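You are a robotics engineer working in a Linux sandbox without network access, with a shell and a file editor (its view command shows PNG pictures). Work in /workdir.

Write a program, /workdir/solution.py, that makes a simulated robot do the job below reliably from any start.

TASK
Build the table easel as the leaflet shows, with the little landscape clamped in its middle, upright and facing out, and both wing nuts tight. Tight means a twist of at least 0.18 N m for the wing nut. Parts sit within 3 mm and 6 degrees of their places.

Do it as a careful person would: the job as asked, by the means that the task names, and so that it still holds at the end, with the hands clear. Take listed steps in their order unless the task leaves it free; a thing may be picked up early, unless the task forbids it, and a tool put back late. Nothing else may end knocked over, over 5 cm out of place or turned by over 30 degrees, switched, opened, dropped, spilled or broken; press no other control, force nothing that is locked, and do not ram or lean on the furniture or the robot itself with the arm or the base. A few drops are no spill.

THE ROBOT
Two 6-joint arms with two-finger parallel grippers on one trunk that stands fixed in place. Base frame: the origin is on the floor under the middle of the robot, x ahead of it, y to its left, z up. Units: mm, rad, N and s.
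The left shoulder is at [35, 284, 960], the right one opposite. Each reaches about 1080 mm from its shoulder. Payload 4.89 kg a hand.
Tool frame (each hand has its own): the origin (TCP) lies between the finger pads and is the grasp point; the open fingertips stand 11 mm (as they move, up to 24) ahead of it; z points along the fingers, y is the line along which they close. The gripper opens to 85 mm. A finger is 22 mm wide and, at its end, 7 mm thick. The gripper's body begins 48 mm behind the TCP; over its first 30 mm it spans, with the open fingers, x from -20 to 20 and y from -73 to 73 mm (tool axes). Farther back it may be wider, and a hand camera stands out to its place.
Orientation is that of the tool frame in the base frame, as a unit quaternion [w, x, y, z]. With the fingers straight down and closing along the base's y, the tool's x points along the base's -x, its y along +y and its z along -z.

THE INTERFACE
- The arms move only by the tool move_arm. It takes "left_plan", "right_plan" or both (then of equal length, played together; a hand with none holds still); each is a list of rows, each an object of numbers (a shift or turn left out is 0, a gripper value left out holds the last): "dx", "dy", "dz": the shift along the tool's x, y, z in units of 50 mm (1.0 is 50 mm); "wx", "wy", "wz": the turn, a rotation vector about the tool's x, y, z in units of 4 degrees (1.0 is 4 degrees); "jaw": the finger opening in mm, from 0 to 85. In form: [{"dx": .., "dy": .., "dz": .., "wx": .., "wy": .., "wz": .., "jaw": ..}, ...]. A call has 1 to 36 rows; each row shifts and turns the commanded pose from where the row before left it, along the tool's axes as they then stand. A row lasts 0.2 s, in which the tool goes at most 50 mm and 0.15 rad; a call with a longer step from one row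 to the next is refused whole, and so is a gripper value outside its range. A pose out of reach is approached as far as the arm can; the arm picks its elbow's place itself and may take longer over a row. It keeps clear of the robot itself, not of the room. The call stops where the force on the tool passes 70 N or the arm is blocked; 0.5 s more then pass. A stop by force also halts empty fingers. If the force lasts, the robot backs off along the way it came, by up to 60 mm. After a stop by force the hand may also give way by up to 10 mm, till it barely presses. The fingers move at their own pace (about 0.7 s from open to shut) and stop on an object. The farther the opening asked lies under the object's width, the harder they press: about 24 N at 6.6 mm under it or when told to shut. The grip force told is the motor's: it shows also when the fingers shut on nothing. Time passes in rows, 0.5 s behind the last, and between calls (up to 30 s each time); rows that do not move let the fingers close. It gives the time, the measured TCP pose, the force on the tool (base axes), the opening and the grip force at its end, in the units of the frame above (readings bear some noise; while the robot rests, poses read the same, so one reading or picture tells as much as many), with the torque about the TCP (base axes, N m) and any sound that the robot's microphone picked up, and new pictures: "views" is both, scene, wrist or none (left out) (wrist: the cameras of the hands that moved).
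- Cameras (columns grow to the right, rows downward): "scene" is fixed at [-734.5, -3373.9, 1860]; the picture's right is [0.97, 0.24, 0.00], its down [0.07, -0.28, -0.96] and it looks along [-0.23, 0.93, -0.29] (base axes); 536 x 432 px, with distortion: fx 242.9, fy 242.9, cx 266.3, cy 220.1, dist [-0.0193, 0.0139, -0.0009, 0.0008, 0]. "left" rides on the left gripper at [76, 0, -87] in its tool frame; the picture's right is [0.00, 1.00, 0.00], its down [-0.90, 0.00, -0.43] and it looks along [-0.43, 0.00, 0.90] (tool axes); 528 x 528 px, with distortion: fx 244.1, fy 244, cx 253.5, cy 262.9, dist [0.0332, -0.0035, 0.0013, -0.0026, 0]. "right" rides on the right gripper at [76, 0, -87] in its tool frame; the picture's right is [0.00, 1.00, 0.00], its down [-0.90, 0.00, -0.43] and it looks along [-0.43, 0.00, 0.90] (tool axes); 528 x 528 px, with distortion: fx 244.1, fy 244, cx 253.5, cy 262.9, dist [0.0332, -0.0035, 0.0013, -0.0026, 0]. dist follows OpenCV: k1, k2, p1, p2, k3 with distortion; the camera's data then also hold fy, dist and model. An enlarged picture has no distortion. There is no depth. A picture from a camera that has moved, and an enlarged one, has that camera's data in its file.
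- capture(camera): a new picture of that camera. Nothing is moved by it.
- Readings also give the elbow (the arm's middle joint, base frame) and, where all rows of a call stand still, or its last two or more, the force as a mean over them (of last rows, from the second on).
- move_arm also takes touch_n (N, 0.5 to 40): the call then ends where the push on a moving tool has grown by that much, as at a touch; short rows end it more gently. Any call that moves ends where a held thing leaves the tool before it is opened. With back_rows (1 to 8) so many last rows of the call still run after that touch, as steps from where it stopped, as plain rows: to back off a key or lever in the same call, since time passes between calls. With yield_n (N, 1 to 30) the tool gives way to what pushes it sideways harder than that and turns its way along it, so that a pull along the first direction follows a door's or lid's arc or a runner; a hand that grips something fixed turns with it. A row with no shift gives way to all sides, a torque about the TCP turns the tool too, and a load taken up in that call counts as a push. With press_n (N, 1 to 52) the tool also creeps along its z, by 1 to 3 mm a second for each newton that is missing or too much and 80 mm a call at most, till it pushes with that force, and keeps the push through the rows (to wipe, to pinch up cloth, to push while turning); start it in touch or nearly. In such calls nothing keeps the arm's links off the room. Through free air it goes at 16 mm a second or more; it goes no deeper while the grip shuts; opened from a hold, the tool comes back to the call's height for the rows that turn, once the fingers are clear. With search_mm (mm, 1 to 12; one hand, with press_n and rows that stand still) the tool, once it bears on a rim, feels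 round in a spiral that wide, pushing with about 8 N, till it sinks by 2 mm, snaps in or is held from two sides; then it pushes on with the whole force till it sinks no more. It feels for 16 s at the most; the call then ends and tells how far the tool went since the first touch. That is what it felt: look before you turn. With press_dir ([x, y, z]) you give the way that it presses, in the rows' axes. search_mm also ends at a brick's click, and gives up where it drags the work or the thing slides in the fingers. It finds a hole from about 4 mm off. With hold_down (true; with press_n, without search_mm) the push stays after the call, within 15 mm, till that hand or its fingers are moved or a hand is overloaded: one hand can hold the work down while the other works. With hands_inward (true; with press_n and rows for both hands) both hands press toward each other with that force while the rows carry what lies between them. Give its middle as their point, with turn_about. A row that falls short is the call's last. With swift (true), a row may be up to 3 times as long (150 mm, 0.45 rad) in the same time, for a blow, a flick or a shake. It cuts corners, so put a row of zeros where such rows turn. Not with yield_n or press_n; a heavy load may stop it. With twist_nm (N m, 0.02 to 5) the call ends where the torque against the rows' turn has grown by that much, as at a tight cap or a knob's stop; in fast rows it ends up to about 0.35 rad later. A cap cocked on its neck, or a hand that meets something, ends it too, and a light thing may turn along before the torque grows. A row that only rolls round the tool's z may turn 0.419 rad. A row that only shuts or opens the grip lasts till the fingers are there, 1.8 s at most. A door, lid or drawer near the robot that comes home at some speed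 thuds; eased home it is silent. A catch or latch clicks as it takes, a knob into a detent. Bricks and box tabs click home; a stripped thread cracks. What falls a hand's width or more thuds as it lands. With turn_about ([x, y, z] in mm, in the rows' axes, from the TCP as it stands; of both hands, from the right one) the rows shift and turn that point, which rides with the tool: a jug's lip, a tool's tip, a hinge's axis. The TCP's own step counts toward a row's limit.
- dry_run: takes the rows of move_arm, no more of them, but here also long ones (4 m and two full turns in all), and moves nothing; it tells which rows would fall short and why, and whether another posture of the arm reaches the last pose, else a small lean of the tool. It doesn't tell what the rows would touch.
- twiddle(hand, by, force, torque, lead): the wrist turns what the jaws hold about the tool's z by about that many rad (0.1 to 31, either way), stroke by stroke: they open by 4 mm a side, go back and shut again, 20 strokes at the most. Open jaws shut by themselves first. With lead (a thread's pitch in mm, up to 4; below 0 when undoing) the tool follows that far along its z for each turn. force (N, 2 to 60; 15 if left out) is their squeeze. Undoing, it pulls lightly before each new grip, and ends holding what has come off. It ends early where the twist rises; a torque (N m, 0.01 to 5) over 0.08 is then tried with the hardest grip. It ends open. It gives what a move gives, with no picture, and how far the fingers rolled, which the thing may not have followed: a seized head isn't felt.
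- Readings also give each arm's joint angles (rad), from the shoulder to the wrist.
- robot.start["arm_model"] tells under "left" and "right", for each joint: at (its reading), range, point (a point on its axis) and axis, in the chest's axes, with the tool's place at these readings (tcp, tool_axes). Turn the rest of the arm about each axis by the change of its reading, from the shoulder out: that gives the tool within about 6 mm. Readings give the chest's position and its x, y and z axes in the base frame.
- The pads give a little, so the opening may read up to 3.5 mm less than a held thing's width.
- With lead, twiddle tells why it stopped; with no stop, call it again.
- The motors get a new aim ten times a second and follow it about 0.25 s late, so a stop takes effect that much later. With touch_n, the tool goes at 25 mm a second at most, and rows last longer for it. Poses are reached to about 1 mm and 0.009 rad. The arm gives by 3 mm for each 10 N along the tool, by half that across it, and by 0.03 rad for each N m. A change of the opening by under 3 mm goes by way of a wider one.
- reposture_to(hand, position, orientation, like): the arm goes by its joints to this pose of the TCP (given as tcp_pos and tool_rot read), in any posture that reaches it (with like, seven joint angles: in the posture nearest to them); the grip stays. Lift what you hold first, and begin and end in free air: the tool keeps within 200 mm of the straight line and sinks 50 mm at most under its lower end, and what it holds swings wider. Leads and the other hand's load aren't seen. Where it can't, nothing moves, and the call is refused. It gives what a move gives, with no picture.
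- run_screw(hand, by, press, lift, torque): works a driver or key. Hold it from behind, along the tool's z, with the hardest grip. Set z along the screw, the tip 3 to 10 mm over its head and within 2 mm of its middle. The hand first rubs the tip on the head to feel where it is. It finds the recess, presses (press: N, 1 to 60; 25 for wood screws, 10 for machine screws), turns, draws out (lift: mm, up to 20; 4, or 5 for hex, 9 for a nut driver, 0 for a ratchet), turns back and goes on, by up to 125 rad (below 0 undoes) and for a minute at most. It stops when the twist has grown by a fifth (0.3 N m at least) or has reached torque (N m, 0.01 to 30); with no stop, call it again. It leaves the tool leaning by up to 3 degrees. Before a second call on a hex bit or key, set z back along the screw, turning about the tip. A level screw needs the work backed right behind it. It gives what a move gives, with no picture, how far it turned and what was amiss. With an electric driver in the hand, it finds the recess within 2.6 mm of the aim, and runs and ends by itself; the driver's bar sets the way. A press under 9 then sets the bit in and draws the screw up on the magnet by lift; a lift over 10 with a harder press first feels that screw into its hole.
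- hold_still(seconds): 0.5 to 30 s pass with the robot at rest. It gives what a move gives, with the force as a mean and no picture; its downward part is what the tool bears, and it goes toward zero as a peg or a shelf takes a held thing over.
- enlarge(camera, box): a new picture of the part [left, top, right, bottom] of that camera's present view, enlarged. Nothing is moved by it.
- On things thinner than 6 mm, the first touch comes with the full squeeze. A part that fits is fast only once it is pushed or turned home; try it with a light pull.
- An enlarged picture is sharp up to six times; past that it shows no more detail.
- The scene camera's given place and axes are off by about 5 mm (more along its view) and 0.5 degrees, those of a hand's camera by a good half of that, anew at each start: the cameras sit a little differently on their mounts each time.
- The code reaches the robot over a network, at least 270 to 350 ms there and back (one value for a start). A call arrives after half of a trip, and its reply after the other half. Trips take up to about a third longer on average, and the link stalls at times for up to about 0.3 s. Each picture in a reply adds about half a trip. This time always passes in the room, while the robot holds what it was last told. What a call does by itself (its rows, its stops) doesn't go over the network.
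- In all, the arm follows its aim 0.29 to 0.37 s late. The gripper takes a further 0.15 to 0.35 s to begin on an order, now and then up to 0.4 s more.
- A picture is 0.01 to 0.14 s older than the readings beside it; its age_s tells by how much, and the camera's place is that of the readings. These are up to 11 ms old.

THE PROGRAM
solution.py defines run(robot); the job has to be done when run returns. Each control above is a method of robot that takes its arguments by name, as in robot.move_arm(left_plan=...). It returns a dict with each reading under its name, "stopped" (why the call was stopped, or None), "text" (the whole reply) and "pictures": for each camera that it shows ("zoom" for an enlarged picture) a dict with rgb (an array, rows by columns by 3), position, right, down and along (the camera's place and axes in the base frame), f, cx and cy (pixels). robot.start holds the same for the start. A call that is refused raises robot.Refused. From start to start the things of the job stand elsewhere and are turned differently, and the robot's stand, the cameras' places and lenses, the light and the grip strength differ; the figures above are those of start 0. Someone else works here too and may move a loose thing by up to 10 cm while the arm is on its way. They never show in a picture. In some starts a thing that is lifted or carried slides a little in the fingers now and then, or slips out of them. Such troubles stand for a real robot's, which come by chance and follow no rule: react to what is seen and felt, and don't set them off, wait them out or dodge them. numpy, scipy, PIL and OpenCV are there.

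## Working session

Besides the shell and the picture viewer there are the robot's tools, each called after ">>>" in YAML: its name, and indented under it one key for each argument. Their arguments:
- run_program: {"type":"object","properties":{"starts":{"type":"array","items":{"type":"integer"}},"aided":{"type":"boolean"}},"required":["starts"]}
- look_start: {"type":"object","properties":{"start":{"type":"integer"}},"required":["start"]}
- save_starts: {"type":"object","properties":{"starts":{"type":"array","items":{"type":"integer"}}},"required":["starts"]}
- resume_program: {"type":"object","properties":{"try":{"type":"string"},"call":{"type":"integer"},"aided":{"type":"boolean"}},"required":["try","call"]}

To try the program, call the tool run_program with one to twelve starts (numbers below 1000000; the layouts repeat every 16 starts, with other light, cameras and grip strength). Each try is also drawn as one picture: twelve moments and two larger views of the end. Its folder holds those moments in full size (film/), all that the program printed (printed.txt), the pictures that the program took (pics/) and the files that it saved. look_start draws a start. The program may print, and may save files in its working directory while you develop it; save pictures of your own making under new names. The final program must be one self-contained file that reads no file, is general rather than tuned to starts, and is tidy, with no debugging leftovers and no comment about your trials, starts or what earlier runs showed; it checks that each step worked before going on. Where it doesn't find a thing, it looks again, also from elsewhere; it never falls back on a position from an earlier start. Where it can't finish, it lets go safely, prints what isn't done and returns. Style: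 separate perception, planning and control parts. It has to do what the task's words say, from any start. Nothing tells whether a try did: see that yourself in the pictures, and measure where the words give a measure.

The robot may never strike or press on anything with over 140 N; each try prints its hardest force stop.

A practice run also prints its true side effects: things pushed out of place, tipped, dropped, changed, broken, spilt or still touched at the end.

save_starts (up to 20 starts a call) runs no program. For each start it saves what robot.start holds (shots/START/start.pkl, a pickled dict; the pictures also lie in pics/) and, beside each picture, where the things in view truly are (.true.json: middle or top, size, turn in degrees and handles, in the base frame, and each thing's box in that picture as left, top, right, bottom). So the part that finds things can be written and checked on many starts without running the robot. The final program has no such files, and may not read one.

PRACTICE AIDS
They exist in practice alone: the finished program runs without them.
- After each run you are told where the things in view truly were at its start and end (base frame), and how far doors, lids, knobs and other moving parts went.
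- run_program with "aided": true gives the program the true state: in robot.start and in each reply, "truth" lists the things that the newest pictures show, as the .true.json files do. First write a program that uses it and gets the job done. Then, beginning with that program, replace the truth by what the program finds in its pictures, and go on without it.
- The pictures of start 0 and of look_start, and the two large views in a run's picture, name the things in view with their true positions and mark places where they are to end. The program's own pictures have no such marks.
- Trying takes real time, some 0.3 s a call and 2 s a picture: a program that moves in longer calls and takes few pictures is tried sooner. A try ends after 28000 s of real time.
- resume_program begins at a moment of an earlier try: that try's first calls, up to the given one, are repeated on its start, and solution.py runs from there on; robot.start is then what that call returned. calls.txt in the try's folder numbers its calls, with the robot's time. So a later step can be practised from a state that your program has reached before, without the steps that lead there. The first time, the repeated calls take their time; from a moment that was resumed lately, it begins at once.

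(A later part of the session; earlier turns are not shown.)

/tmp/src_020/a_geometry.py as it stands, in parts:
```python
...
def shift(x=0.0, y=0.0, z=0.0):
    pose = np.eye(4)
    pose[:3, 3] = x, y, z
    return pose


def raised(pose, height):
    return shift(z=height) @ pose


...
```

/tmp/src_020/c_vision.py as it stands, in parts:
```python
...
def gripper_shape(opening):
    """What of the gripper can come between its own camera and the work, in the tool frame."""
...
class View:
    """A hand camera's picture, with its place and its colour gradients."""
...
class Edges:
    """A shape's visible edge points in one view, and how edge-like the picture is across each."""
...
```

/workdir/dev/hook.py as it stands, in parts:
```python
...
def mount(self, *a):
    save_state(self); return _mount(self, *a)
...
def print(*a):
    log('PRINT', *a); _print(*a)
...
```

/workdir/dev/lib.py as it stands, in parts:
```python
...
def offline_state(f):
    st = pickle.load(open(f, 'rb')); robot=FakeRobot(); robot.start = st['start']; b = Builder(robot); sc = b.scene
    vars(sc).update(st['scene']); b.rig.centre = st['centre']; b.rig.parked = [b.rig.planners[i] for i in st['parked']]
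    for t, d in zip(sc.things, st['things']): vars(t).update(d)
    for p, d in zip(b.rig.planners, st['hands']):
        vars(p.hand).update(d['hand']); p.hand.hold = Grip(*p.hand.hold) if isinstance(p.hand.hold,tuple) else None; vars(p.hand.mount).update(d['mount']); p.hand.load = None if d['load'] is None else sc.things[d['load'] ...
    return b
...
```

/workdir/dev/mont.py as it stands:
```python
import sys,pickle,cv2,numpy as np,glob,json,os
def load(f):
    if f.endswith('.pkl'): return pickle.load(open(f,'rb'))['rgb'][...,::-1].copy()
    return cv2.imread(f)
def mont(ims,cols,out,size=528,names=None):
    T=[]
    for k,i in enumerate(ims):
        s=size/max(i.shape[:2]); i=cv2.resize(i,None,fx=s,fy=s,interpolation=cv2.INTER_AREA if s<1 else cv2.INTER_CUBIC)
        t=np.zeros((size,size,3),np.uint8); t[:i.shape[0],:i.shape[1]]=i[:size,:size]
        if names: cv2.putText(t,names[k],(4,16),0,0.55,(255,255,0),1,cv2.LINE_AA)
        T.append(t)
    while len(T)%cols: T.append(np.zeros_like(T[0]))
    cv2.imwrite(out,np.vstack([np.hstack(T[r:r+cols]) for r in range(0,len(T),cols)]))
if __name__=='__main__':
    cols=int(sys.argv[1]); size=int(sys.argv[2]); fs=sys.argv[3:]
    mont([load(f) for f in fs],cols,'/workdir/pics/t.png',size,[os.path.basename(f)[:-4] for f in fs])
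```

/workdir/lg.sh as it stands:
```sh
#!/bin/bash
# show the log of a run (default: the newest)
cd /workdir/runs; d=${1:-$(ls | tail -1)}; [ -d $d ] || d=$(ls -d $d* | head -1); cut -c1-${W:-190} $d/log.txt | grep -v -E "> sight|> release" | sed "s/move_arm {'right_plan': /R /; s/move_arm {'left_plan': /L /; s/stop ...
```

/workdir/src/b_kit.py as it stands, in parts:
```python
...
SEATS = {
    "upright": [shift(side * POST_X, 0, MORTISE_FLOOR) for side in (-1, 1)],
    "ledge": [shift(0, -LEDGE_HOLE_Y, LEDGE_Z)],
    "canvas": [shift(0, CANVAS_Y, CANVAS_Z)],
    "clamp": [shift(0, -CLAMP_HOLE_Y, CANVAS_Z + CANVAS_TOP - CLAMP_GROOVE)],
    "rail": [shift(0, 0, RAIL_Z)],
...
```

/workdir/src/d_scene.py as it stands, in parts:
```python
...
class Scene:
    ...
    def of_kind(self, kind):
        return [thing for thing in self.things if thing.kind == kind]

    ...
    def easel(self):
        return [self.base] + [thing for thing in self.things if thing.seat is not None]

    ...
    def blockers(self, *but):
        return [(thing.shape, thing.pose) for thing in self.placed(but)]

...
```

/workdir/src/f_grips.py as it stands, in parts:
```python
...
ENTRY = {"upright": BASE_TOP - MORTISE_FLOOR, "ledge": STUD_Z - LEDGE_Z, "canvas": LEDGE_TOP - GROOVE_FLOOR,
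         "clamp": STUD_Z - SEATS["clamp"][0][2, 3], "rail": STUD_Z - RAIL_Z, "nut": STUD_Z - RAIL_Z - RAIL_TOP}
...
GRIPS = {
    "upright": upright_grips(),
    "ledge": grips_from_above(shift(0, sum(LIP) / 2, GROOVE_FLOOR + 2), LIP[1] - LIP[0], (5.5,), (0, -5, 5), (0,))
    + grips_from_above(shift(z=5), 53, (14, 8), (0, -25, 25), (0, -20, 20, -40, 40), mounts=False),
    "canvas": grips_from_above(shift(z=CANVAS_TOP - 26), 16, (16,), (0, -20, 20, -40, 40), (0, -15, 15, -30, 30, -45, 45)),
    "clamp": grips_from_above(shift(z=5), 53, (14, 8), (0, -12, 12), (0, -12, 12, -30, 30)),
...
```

```bash
cd /workdir && W=200 ./lg.sh 024_start12 | awk '/#356 /{c++} c>=1' | grep -v EXTRA | cut -c1-130 | head -64; for s in 2 14 15 12; do echo; W=200 ./lg.sh 024_start$s | grep -A3 "touch_n: 2.0}" | grep -B1 -A2 -E "[LR] 20\}" | cut -c1-100 | head -10; done
```

```text
 #356 t989 L 11, touch_n: 2.0} tcp [648. 97.9 1018.3] F [0.1 0. 0.9] T [3. 3. 2.] gap 14.3 row7: TOUCH 
 #357 t995 L 20} tcp [648.3 98.3 1015.9] F [0.4 -0.9 -2.6] T [-10. -5. 5.] gap 14.3 
 #358 t996 L 1} tcp [648.3 99.1 1018.1] F [0.1 -1.3 -6.4] T [-2. 0. 0.] gap 14.3 
 #359 t998 hold_still {seconds: 1.0} tcp [648.2 99.1 1018.1] F [0.5 -1.7 -5.5] T [-4. -2. -2.] gap 14.3 
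 #360 t999 L 1} tcp [647.2 99. 1015.6] F [0.4 0.1 1.4] T [2. -3. 3.] gap 14.3 
> fasten
 #361 t1003 L 9} [54.0] tcp [646.8 96.5 1020.8] F [0. -1.1 1. ] T [3. -2. 0.] gap 53.8 
 #362 t1005 L 1} [0.0] tcp [646.8 96.7 1020.7] F [-0.2 1.5 -0.6] T [-3. 0. 2.] gap 15.0 
 #363 t1008 L 9, twist_nm: 0.2} tcp [648.1 97.8 1019.8] F [-0.1 0.2 3.7] T [2. -1. 4.] gap 15.0 
 #364 t1011 L 9} [54.0] tcp [648.1 97.6 1018.7] F [-0.3 0.7 -0.3] T [0. 2. 2.] gap 53.5 
 #365 t1013 L 1} [0.0] tcp [648.1 97.7 1018.7] F [-0.9 0.5 -0.6] T [1. 0. -2.] gap 15.0 
 #366 t1016 L 9, twist_nm: 0.2} tcp [646.5 96.8 1018.3] F [-0.7 1.2 0.5] T [3. 2. 3.] gap 15.0 
 #367 t1020 L 9} [54.0] tcp [648.1 97.4 1018.4] F [0.6 -0.2 0.4] T [0. -2. 1.] gap 53.7 
 #368 t1022 L 1} [0.0] tcp [648.1 97.5 1018.4] F [-0.2 0.5 -0.3] T [-2. 2. -2.] gap 14.8 
 #369 t1024 L 9, twist_nm: 0.2} tcp [648.6 97. 1018.1] F [-0.5 1. 0.7] T [9. 7. 6.] gap 14.8 
 #370 t1028 L 9} [54.0] tcp [646.8 98. 1018. ] F [0. 0. -0.1] T [1. 3. 2.] gap 54.1 
 #371 t1030 L 1} [0.0] tcp [646.6 97.9 1018.1] F [1.1 0. -0.8] T [-1. -2. 3.] gap 14.9 
 #372 t1033 L 9, twist_nm: 0.2} tcp [647.4 97.4 1018. ] F [1.1 0.2 0. ] T [3. -3. 3.] gap 14.9 
 #373 t1036 L 9} [54.0] tcp [646.2 96.4 1018.9] F [-0.1 0.3 -0.6] T [-1. -1. 2.] gap 53.5 
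 #374 t1038 L 1} [0.0] tcp [646.2 96.4 1019.1] F [-0.5 0.6 0.3] T [0. 0. -2.] gap 14.9 
 #375 t1041 L 9, twist_nm: 0.2} tcp [647.3 96.9 1018.5] F [0.9 1.6 2.1] T [3. 5. 1.] gap 14.9 
 #376 t1045 L 9} [54.0] tcp [647.7 97.2 1015.1] F [-0.2 0.4 0.5] T [-1. -1. 1.] gap 53.7 
 #377 t1047 L 1} [0.0] tcp [648.1 97.3 1014.9] F [0.5 0.6 0. ] T [1. 2. 1.] gap 14.9 
 #378 t1050 L 9, twist_nm: 0.2} tcp [648.7 97.2 1014.7] F [-0.1 -0.6 -3.2] T [2. 8. 2.] gap 14.9 
 #379 t1053 L 9} [54.0] tcp [647.9 96.7 1016.2] F [-0.3 0.3 0.6] T [0. -2. 0.] gap 53.9 
 #380 t1055 L 1} [0.0] tcp [647.9 96.8 1016.2] F [0. 0.6 -0.3] T [2. 0. 4.] gap 14.8 
 #381 t1059 L 9, twist_nm: 0.2} tcp [647.8 97. 1016. ] F [0.6 -0.3 -2.6] T [7. 5. -1.] gap 14.8 
 #382 t1063 L 9} [54.0] tcp [646.4 97. 1017.4] F [0.8 -0.7 -0.5] T [0. 2. -3.] gap 54.2 
 #383 t1065 L 1} [0.0] tcp [646.4 97.1 1017.4] F [-0.5 -0.3 0.7] T [-1. 3. 6.] gap 14.6 
 #384 t1068 L 9, twist_nm: 0.2} tcp [647.9 97.2 1016.8] F [0.5 0.9 6. ] T [0. 3. 2.] gap 14.6 
 #385 t1071 L 9} [54.0] tcp [647. 97.3 1014.5] F [-0.8 -0.7 -0.4] T [0. 1. 3.] gap 53.8 
 #386 t1073 L 1} [0.0] tcp [646.9 97.6 1014.4] F [0.8 0.4 -0.5] T [0. 4. 0.] gap 14.8 
 #387 t1076 L 9, twist_nm: 0.2} tcp [647.9 97. 1014.6] F [0.2 0.5 -3.4] T [0. 7. 1.] gap 14.8 
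 #388 t1080 L 9} [54.0] tcp [647.1 96.5 1015.9] F [-0.3 -0.1 0.5] T [-4. 0. -3.] gap 54.2 
 #389 t1082 L 1} [0.0] tcp [647.2 96.7 1015.5] F [-0.9 0.8 0.4] T [0. 1. -1.] gap 15.0 
 #390 t1087 L 23, twist_nm: 0.2} tcp [648.6 98.4 1014.9] F [0.5 -0.3 5.5] T [-3. 6. 5.] gap 15.0 
 #391 t1091 L 9} [54.0] tcp [648.8 98.3 1013.5] F [1. 0.2 0.1] T [1. 1. 0.] gap 53.5 
 #392 t1093 L 1} [0.0] tcp [648.9 98.4 1013.5] F [0. -0.7 -0.2] T [-1. 1. 1.] gap 14.9 
 #393 t1098 L 23, twist_nm: 0.2} tcp [647.6 97.5 1013.3] F [-0.7 0.5 -0.2] T [-2. 7. -19.] gap 14.1 row18: TWIST 
 #394 t1100 L 2} tcp [647.1 97. 1013.2] F [-1.5 1.6 4.5] T [7. 0. 24.] gap 14.1 
 #395 t1101 L 2} tcp [647.4 97.8 1013.2] F [-1.2 0. 2.5] T [-3. 5. 27.] gap 14.1 
 #396 t1104 L 9} [54.0] tcp [647.3 96.5 1012.9] F [0.9 0.5 -0.6] T [1. 3. -3.] gap 53.6 
 #397 t1106 L 1} [0.0] tcp [647. 96.8 1013. ] F [-1.1 1. -0.5] T [4. 3. 15.] gap 14.4 
 #398 t1108 L 2} tcp [646.9 96.8 1013. ] F [-0.2 1.1 1.4] T [20. 7. 33.] gap 14.4 
 #399 t1109 L 2} tcp [648. 97.3 1013.1] F [-2.5 2.1 5.4] T [21. 13. 38.] gap 14.4 
 TWIST 0.35
 #400 t1112 L 1} [54.0] tcp [647.7 97.4 1013. ] F [0.9 -0.1 0.9] T [1. 3. -2.] gap 54.2 
 #401 t1114 L 6} tcp [648.2 97.9 1054.7] F [-0.2 -0.8 0.5] T [1. 0. -1.] gap 54.2 
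 fit base moved [-2.3 0.4 -0. 0. 0. -0.9] agree 0.85 vs truth [-0.4 0.1 1.4] yaw -0.1 tilt 0.0/0
 fit nut moved [-0.3 0.2 0.8 -0.1 -0.2 0.2] agree 0.21 vs truth [-2. 0.7 2.5] yaw -24.3 tilt 0.3/0
 fit nut moved [-1.1 0.4 2.6 -0.2 -0.1 1.9] agree 0.49 vs truth [-1.4 1.1 4.4] yaw -22.7 tilt 0.2/0
 fit nut moved [-0.1 0.2 5.5 -0.1 0. 2.1] agree 0.44 vs truth [-2.2 0.5 7.3] yaw -22.4 tilt 0.1/0
 OFF nut [-0.3 -1. 2.7]
 truth base [689.0, 63.0, 741.0] yaw -43.0 tilt 0 foot 720.0
 truth nut [728.0, 25.0, 994.0] yaw 138.0 tilt 0 foot 985.0
 truth nut [649.0, 99.0, 994.0] yaw 70.0 tilt 0 foot 985.0
> stand_down
 #403 t1120 L 19} tcp [349.9 428.2 1392.8] F [0.4 -0.6 -0.4] T [0. -4. 0.] gap 54.2 
PRINT The easel is built.
STATE 403
PRINT calls 403 cpu 170 real 1655

 #240 t713 R 10, touch_n: 2.0} tcp [495.7 -411.3 1016.8] F [-0.8 -0.3 -1.2] T [-5. 1. 1.] gap 14.5 r
 #241 t718 R 20} tcp [496. -411.4 1015.8] F [0.9 0.2 2.2] T [1. 1. 4.] gap 14.5 
 #242 t719 R 1} tcp [495.9 -411.4 1015.8] F [0.8 0.9 -3.2] T [0. -2. 1.] gap 14.5 
 #243 t721 hold_still {seconds: 1.0} tcp [496. -411.4 1015.9] F [0.3 -0.1 -3.1] T [-2. -1. 1.] gap 1
--
 #296 t860 R 11, touch_n: 2.0} tcp [496.7 -520. 1015.2] F [-0.4 -0.4 0. ] T [-2. 1. 1.] gap 14.8 row
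 #297 t865 R 20} tcp [496.8 -519.4 1014.1] F [-0.9 0.1 3.3] T [1. 0. 2.] gap 14.8 
 #298 t866 R 1} tcp [496.6 -519.3 1014.9] F [0.8 0.4 -4. ] T [2. -1. 4.] gap 14.8 
 #299 t868 hold_still {seconds: 1.0} tcp [496.6 -519.3 1015. ] F [0. 0.5 -4.1] T [4. -1. 6.] gap 14.

 #183 t593 R 11, touch_n: 2.0} tcp [409.7 -454.8 1015.5] F [0.3 -0.3 -0.5] T [4. 1. 1.] gap 14.8 row
 #184 t598 R 20} tcp [409.5 -455. 1014.5] F [0.5 -0.9 3.4] T [-2. -5. 3.] gap 14.7 
 #185 t600 R 1} tcp [409.2 -455.1 1014.8] F [0.6 -1.1 -4.1] T [1. -2. 0.] gap 14.7 
 #186 t601 hold_still {seconds: 1.0} tcp [409.5 -455. 1015.6] F [0.3 -0.4 -3.9] T [-5. -1. 3.] gap 1
--
 #257 t785 R 11, touch_n: 2.0} tcp [433.8 -561.4 1015.6] F [0. -0.9 -2.4] T [2. 1. 2.] gap 14.9 row9
 #258 t790 R 20} tcp [433.3 -561.2 1014.7] F [0.1 0. -0.5] T [0. 2. 1.] gap 14.9 
 #259 t792 R 1} tcp [432.7 -561.7 1015.4] F [-0.8 2.7 -5.5] T [4. -2. 1.] gap 14.9 
 #260 t793 hold_still {seconds: 1.0} tcp [432.9 -562. 1015.9] F [-1.2 2. -5.7] T [7. 4. 2.] gap 14.9

 #205 t585 R 11, touch_n: 2.0} tcp [473.7 -440.5 1015.3] F [-0.4 -0.2 -1. ] T [0. -2. -2.] gap 14.9 
 #206 t590 R 20} tcp [473.9 -441. 1014.4] F [-0.1 -0.9 -0.6] T [-10. -11. 1.] gap 14.9 
 #207 t591 R 1} tcp [472.9 -440.8 1016.2] F [0.3 -0.1 -3.3] T [8. 0. 4.] gap 14.9 
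 #208 t593 hold_still {seconds: 1.0} tcp [472.9 -440.8 1016.3] F [0.8 -0.3 -4. ] T [12. 4. 3.] gap 1
--
 #287 t792 R 10, touch_n: 2.0} tcp [470.1 -549.6 1018.6] F [-1. -0.4 -0.2] T [4. 1. 2.] gap 14.7 row
 #288 t797 R 20} tcp [470.4 -549.8 1016.3] F [-0.1 -0.3 -2.6] T [-5. -7. 4.] gap 14.7 
 #289 t798 R 1} tcp [470.5 -550.2 1017.3] F [-0.8 1. -5.7] T [0. -4. 2.] gap 14.7 
 #290 t800 hold_still {seconds: 1.0} tcp [470.6 -550.1 1017.8] F [-0.7 0.9 -5.9] T [-4. -5. 2.] gap 

 #185 t573 R 11, touch_n: 2.0} tcp [729.9 24. 1017.5] F [0. 0.8 0.1] T [1. 1. -1.] gap 14.7 row10: T
 #186 t578 R 20} tcp [730.2 23.2 1016.8] F [0.3 0.2 0.8] T [5. -1. 5.] gap 14.7 
 #187 t579 R 1} tcp [729.8 24.8 1018.5] F [-0.7 -0.2 -5.2] T [-5. -1. 1.] gap 14.7 
 #188 t581 hold_still {seconds: 1.0} tcp [729.9 24.8 1018.5] F [0.1 -0.4 -3.4] T [0. 1. 3.] gap 14.7
--
 #256 t781 L 11, touch_n: 2.0} tcp [651.5 101.5 1018.4] F [-0.1 -0.3 0.7] T [-1. 1. -1.] gap 14.3 ro
 #257 t786 L 20} tcp [650.7 100.9 1018.4] F [1.3 0.1 3.5] T [-3. -1. -3.] gap 14.3 
 #258 t787 L 1} tcp [650.7 101.1 1021.5] F [-0.2 0.1 -0.1] T [1. 0. -2.] gap 14.3 
 #259 t789 hold_still {seconds: 1.0} tcp [650.7 101.2 1021.8] F [-0.6 1.4 -0.7] T [2. 0. 0.] gap 14.
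--
```

```bash
cd /workdir && python3 dev/mont.py 3 560 runs/024_start12/ov_253_1.jpg runs/024_start12/ov_275_1.jpg runs/024_start12/ov_353_1.jpg runs/024_start12/ov_182_1.jpg runs/024_start12/ov_253_0.jpg runs/024_start12/ov_402_0.jpg
```

```text
(no output)
```

View /workdir/pics/t.png

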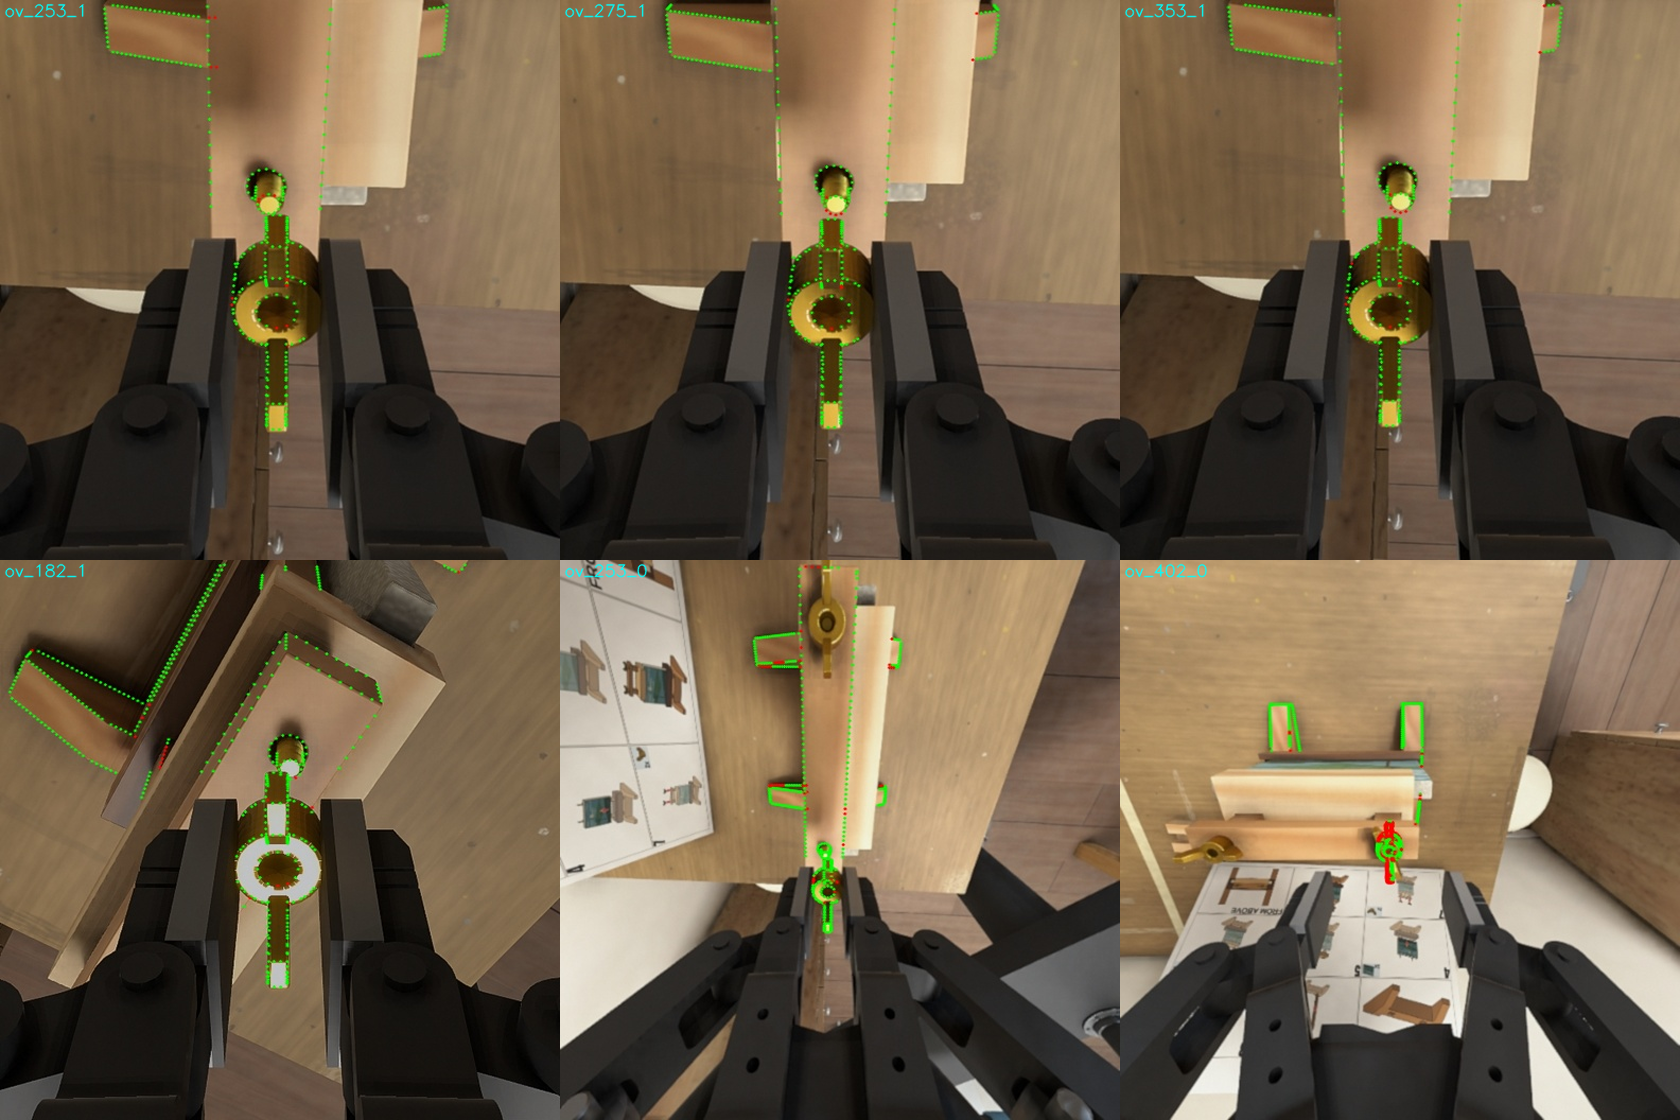

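```bash
cd /workdir && ls runs/024_start2/state_* && cat > /tmp/v.py <<'E'
exec(open('/workdir/dev/lib.py').read())
def test(state,kind,vps):
    b=offline_state(state); sc=b.scene; hand=b.rig.planners[1].hand
    v=View(hand.mount.lens,hand.mount,53); seat=SEATS[kind][0]; th=sc.of_kind(kind)[0]; th.pose=None
    for vp in vps:
        rows=[]
        for g in GRIPS[kind]:
            if not g.mounts or g.opening!=GRIPS[kind][0].opening: continue
            pose=sc.base.pose@seat@raised(shift(*vp),ENTRY[kind]); v.tool=pose@g.pose; v.gripper=gripper_shape(g.width)
            r=[]
            for p in sc.easel():
                e=Edges(p.shape,p.pose,v,sc.blockers(p)+[(th.shape,pose)])
                r.append(round(np.linalg.eigvalsh((e.normals.T*e.weights)@e.normals)[0]) if len(e.points) else 0)
            rows.append(r)
        rows=np.array(rows); print(kind,vp,[p.kind for p in sc.easel()],'min',rows.min(0),'p20',np.percentile(rows,20,axis=0),'med',np.median(rows,axis=0), 'blind base',(rows[:,0]<8).mean().round(2))
S=sorted(glob.glob('/workdir/runs/024_start2/state_*.pkl'),key=lambda f:int(f.split('_')[-1][:-4]))
test(S[4],'clamp',[(0,0,14),(0,-30,14),(0,-45,14),(0,-60,14),(0,45,14),(0,60,14),(0,-45,6),(0,50,6)])
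test(S[2],'ledge',[(0,0,14),(0,-45,14)])
test(S[3],'canvas',[(0,-28,12)])
test(S[5],'rail',[(0,-24,14),(0,24,14)])
E
OMP_NUM_THREADS=1 python3 /tmp/v.py; grep -n "HOLE_Y" src/b_kit.py | head -3
```

```text
runs/024_start2/state_130.pkl
runs/024_start2/state_152.pkl
runs/024_start2/state_212.pkl
runs/024_start2/state_228.pkl
runs/024_start2/state_26.pkl
runs/024_start2/state_283.pkl
runs/024_start2/state_341.pkl
runs/024_start2/state_59.pkl
runs/024_start2/state_94.pkl
clamp (0, 0, 14) ['base', 'canvas', 'ledge', 'upright', 'upright'] min [0 0 0 0 0] p20 [0. 0. 0. 0. 0.] med [8.5 0.  4.5 0.  0. ] blind base 0.4
clamp (0, -30, 14) ['base', 'canvas', 'ledge', 'upright', 'upright'] min [0 0 0 0 0] p20 [10.  0.  0.  0.  0.] med [14.5  0.   4.   2.5  5. ] blind base 0.07
clamp (0, -45, 14) ['base', 'canvas', 'ledge', 'upright', 'upright'] min [0 0 0 0 0] p20 [9.8 0.  0.  0.  0. ] med [14.   0.   0.  11.5 12.5] blind base 0.13
clamp (0, -60, 14) ['base', 'canvas', 'ledge', 'upright', 'upright'] min [0 0 0 0 0] p20 [3.2 0.  0.  0.  0. ] med [20.   2.5  2.  22.5 20.5] blind base 0.27
clamp (0, 45, 14) ['base', 'canvas', 'ledge', 'upright', 'upright'] min [0 0 0 0 0] p20 [0.  3.8 0.  0.  0. ] med [2.  6.  5.5 1.5 0. ] blind base 0.53
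clamp (0, 60, 14) ['base', 'canvas', 'ledge', 'upright', 'upright'] min [0 0 0 0 0] p20 [ 0. 10.  0.  0.  0.] med [ 0.  15.   4.5 13.   8. ] blind base 0.53
clamp (0, -45, 6) ['base', 'canvas', 'ledge', 'upright', 'upright'] min [0 0 0 0 0] p20 [7. 0. 0. 0. 0.] med [13.5  2.5  0.  11.5 11.5] blind base 0.23
clamp (0, 50, 6) ['base', 'canvas', 'ledge', 'upright', 'upright'] min [0 0 0 0 0] p20 [0. 6. 0. 0. 0.] med [0.  9.5 6.  9.5 4.5] blind base 0.53
ledge (0, 0, 14) ['base', 'upright', 'upright'] min [23  0  0] p20 [23.  0.  0.] med [23.  0.  0.] blind base 0.0
ledge (0, -45, 14) ['base', 'upright', 'upright'] min [0 0 0] p20 [0. 0. 0.] med [4.5 2.5 3. ] blind base 0.5
canvas (0, -28, 12) ['base', 'ledge', 'upright', 'upright'] min [0 0 0 0] p20 [11.  17.8  0.   0. ] med [19.5 28.   0.   0. ] blind base 0.13
rail (0, -24, 14) ['base', 'canvas', 'ledge', 'clamp', 'upright', 'upright'] min [ 5  0  0 10  0  0] p20 [22.8  0.   0.  14.   0.   0. ] med [31.   3.   3.  21.  10.  11.5] blind base 0.03
rail (0, 24, 14) ['base', 'canvas', 'ledge', 'clamp', 'upright', 'upright'] min [ 0  0  0 15  0  0] p20 [11.  5.  0. 23.  0.  0.] med [28.   6.   4.  26.5 11.5 11.5] blind base 0.07
14:LEDGE_HOLE_Y, LEDGE_TOP, GROOVE_FLOOR = 8.5, 30.0, 16.0
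16:CLAMP_HOLE_Y, CLAMP_GROOVE, CLAMP_TOP = 10.5, 7.0, 24.0
137:    "ledge": grooved_shape(199.8, LEDGE_TOP, (LIP[1], -2.4), GROOVE_FLOOR, LEDGE_HOLE_Y),
```

```bash
cd /workdir && for r in 024_start15 024_start14; do W=200 ./lg.sh $r | grep -v EXTRA | grep -B9 -A1 "slipped" | cut -c1-170; done; for r in $(ls runs | grep -E "^02[0-3]"); do [ -f runs/$r/log.txt ] && W=200 ./lg.sh $r | grep -v EXTRA | grep -B2 -A2 -m1 "left the tool" | cut -c1-150 | sed "s/^/$r /"; done
```

```text
 #94 t294 R 11} [12.099999999999998] tcp [490.5 -313.8 805.6] F [0.7 0. 0.3] T [-2. -4. 1.] gap 12.0 
 fit ledge moved [-0.5 0.1 0.2 0. 0. -0.1] agree 0.94 vs truth [0.6 0.9 0.3] yaw -0.4 tilt 0.0/0
> grasp ledge
 #96 t296 R 1} tcp [490.9 -313.8 797.6] F [0.7 0.4 -0.5] T [0. -2. -1.] gap 12.0 
 #97 t298 R 9, touch_n: 5.0} tcp [490.2 -315.8 762.5] F [-0.9 0.4 0.1] T [0. 1. 2.] gap 12.0 
 #98 t300 R 1} [0.0] tcp [490.1 -315.7 762.6] F [-0.8 -0.1 0.4] T [-4. -6. -3.] gap 6.7 
 #99 t302 R 6} tcp [489.4 -315.7 803.1] F [-0.7 -0.2 -1.5] T [-4. -2. -3.] gap 6.7 
> insert
 #100 t306 R 35} tcp [561. -389.6 931.9] F [0.5 -0.1 0.1] T [1. 2. 1.] gap 0.0 row10: the held thing left the tool; the commanded pose is now the 
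PRINT the ledge slipped out of the fingers
 truth ledge [521.0, -322.0, 735.0] yaw 8.0 tilt 0 foot 720.0
--
 #263 t744 R 4} [31.0] tcp [261.1 -820.9 791.1] F [1.4 -1.2 -0.5] T [4. -2. -1.] gap 30.8 
 fit nut moved [0.6 -0.1 0. 0. 0. 0.3] agree 0.91 vs truth [1.3 1.6 0.5] yaw -0.2 tilt 0.0/0
> grasp nut
 #265 t746 R 1} tcp [261.1 -820.5 782.8] F [0.2 0.6 0.7] T [2. 0. -3.] gap 30.8 
 #266 t749 R 10, touch_n: 5.0} tcp [261. -821.6 746.2] F [0. -0.3 0.4] T [-3. -2. -1.] gap 30.8 
 #267 t750 R 1} [0.0] tcp [261. -821.6 746.1] F [-0.5 1.2 -0.1] T [-3. -1. 4.] gap 14.9 
 #268 t752 R 6} tcp [260.1 -821.2 786.7] F [0. 0.1 0.4] T [0. -2. 1.] gap 14.9 
> insert
 #269 t758 R 26} tcp [462.6 -648.1 1014. ] F [0.5 0.7 0.7] T [-1. 0. 0.] gap 0.1 row20: the held thing left the tool; the commanded pose is now the 
PRINT the nut slipped out of the fingers
> recover
< next_carry cpu 1 upright right cost 3.6 slant 45 open 28 
> approach upright
 #47 t189 R 33} [28.0] tcp [369. -345.2 775.4] F [0.2 -0.2 0.1] T [0. 0. -2.] gap 27.8 
 fit upright moved [-0.5 0.1 -0.4 -0. 0. 0. ] agree 0.66 vs truth [-0.3 -0.4 -1.5] yaw 0.4 tilt 90.0/90
> grasp upright
 #49 t191 R 1} tcp [363.3 -346. 770. ] F [0.1 -0.2 0.3] T [-1. -1. -1.] gap 27.8 
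 #50 t194 R 10, touch_n: 5.0} tcp [337.5 -348.4 745.4] F [0. 0. 0.4] T [0. 0. -1.] gap 27.8 
 #51 t196 R 1} [0.0] tcp [337.7 -348.4 745.6] F [-0.6 -0.6 0.1] T [1. -4. 2.] gap 20.0 
 #52 t198 R 6} tcp [338.8 -348.2 785.2] F [1.4 0.2 0.5] T [-2. 6. 0.] gap 0.0 row6: the held thing left the tool; the commanded pose is now the mea
PRINT the upright slipped out of the fingers
 truth upright [369.0, -348.0, 727.0] yaw -90.0 tilt 90 foot 720.0
020_start0  truth upright [448.0, 137.0, 727.0] yaw -44.0 tilt 90 foot 720.0
020_start0 > relocate upright
020_start0  #36 t117 R 31} tcp [426.6 115. 786.3] F [-0.7 0.2 -0.1] T [-1. -1. 0.] gap 0.0 row1: the held thing left the tool; the commanded pose is now the me
020_start0 lanner, centre, 2)
020_start0  File "solution.py", line 1790, in look_over
020_start11  #151 t414 R 10, touch_n: 5.0} tcp [457. -714.8 746. ] F [-0.6 0.8 -0.1] T [1. -1. -1.] gap 67.0 
020_start11  #152 t416 R 1} [0.0] tcp [456.9 -714.8 746.1] F [0.2 -0.6 2.4] T [-12. -2. -1.] gap 53.0 
020_start11  #153 t419 R 6} tcp [455.6 -715.3 785.6] F [0.5 1. 0.5] T [-1. -1. -3.] gap 0.1 row6: the held thing left the tool; the commanded pose is now the me
020_start11 TROUBLE the clamp slipped
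020_start11  truth clamp [467.0, -714.0, 732.0] yaw -75.0 tilt 0 foot 720.0
020_start5  truth landscape [508.0, -20.0, 785.0] yaw -30.0 tilt 0 foot 720.0
020_start5 > relocate canvas
020_start5  #224 t536 R 6} tcp [497.1 -17.1 890.5] F [-0.2 0.3 0.1] T [-1. -1. 2.] gap 0.2 row1: the held thing left the tool; the commanded pose is now the me
020_start5 lanner, centre, 2)
020_start5  File "solution.py", line 1790, in look_over
```

```bash
cd /workdir && W=200 ./lg.sh 024_start15 | grep -v EXTRA | grep -A22 "nut slipped" | cut -c1-170; grep -A3 "#269" runs/024_start15/log.txt | cut -c1-400; grep -A3 "#100 " runs/024_start15/log.txt | cut -c1-400; grep -c -i -E "thud|heard|sound" runs/024*/log.txt
```

```text
PRINT the nut slipped out of the fingers
> recover
 #271 t760 R 1} [31.0] tcp [462.2 -648. 1014.5] F [-0.2 0.4 0.2] T [0. -2. 2.] gap 30.8 
> relocate nut
 #272 t762 R 4} tcp [462.5 -648.3 1059. ] F [-1. -0.7 -1.5] T [1. -3. -5.] gap 30.8 
 #274 t766 R 9} tcp [394.7 -766.3 914.6] F [0.6 -0.6 -0.3] T [1. -3. 0.] gap 30.8 
 put nut [438.9 -705.5 729.5] yaw 60 lean 0
< find cpu 0 []
< next_carry cpu 0 nut right cost 0.8 slant 0 open 31.0 
> approach nut
 #276 t770 R 7} [31.0] tcp [440.3 -706.1 791.3] F [1.2 -0.2 0.7] T [1. 0. 1.] gap 30.8 
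 fit nut moved [0.5 0.7 0. 0. 0. 0.1] agree 0.89 vs truth [0.6 1.3 0.5] yaw -0.1 tilt 0.0/0
> grasp nut
 #278 t772 R 1} tcp [440.2 -706.3 783.1] F [-0.1 -0.3 0.6] T [-2. 0. 0.] gap 30.8 
 #279 t775 R 10, touch_n: 5.0} tcp [438. -705.2 745.5] F [-0.3 -0.9 -0.2] T [-1. -3. 1.] gap 30.8 
 #280 t776 R 1} [0.0] tcp [437.9 -705. 745.5] F [0.3 0. 0.5] T [-1. 2. 2.] gap 14.7 
 #281 t779 R 6} tcp [437.9 -704.6 785. ] F [-1.5 -0.6 -0.2] T [-2. 0. 2.] gap 14.7 
> insert
 #282 t784 R 19} tcp [473.1 -551.7 1043.5] F [0.3 -0.1 -1.3] T [-2. -2. -4.] gap 14.7 
 fit nut moved [-0.3 1. 0.1 0.1 0.4 -0.1] agree 0.89 vs truth [0. 0.5 -0.2] yaw 0.5 tilt 0.6/0
 fit base moved [0.3 -0.9 0.1 0. 0. -0.2] agree 0.91 vs truth [0.8 0.8 0.4] yaw 0.3 tilt 0.0/0
 fit rail moved [0.6 -0.2 -0. 0. 0. -0.3] agree 0.90 vs truth [-0.5 1.1 0.2] yaw -0.2 tilt 0.2/0
 fit upright moved [-0. 0. 0. -0.2 -0. -0.1] agree 0.00 vs truth [-0.3 1.3 0.2] yaw 0.2 tilt 0.4/0
  #269 t758 move_arm {'right_plan': 26}  tcp [ 462.6 -648.1 1014. ] F [0.5 0.7 0.7] T [-1.  0.  0.] gap 0.1 stopped in row 20 (right hand): the held thing left the tool; the commanded pose is now the measured one heard: thud
     EXTRA {'stopped in row 20 (right hand)': 'the held thing left the tool; the commanded pose is now the measured one'}
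PRINT the nut slipped out of the fingers
> recover
  #100 t306 move_arm {'right_plan': 35}  tcp [ 561.  -389.6  931.9] F [ 0.5 -0.1  0.1] T [1. 2. 1.] gap 0.0 stopped in row 10 (right hand): the held thing left the tool; the commanded pose is now the measured one 
     EXTRA {'stopped in row 10 (right hand)': 'the held thing left the tool; the commanded pose is now the measured one'}
PRINT the ledge slipped out of the fingers
      truth ledge [521.0, -322.0, 735.0] yaw 8.0 tilt 0 foot 720.0
runs/024_start12/log.txt:0
runs/024_start14/log.txt:0
runs/024_start15/log.txt:1
runs/024_start2/log.txt:0
```

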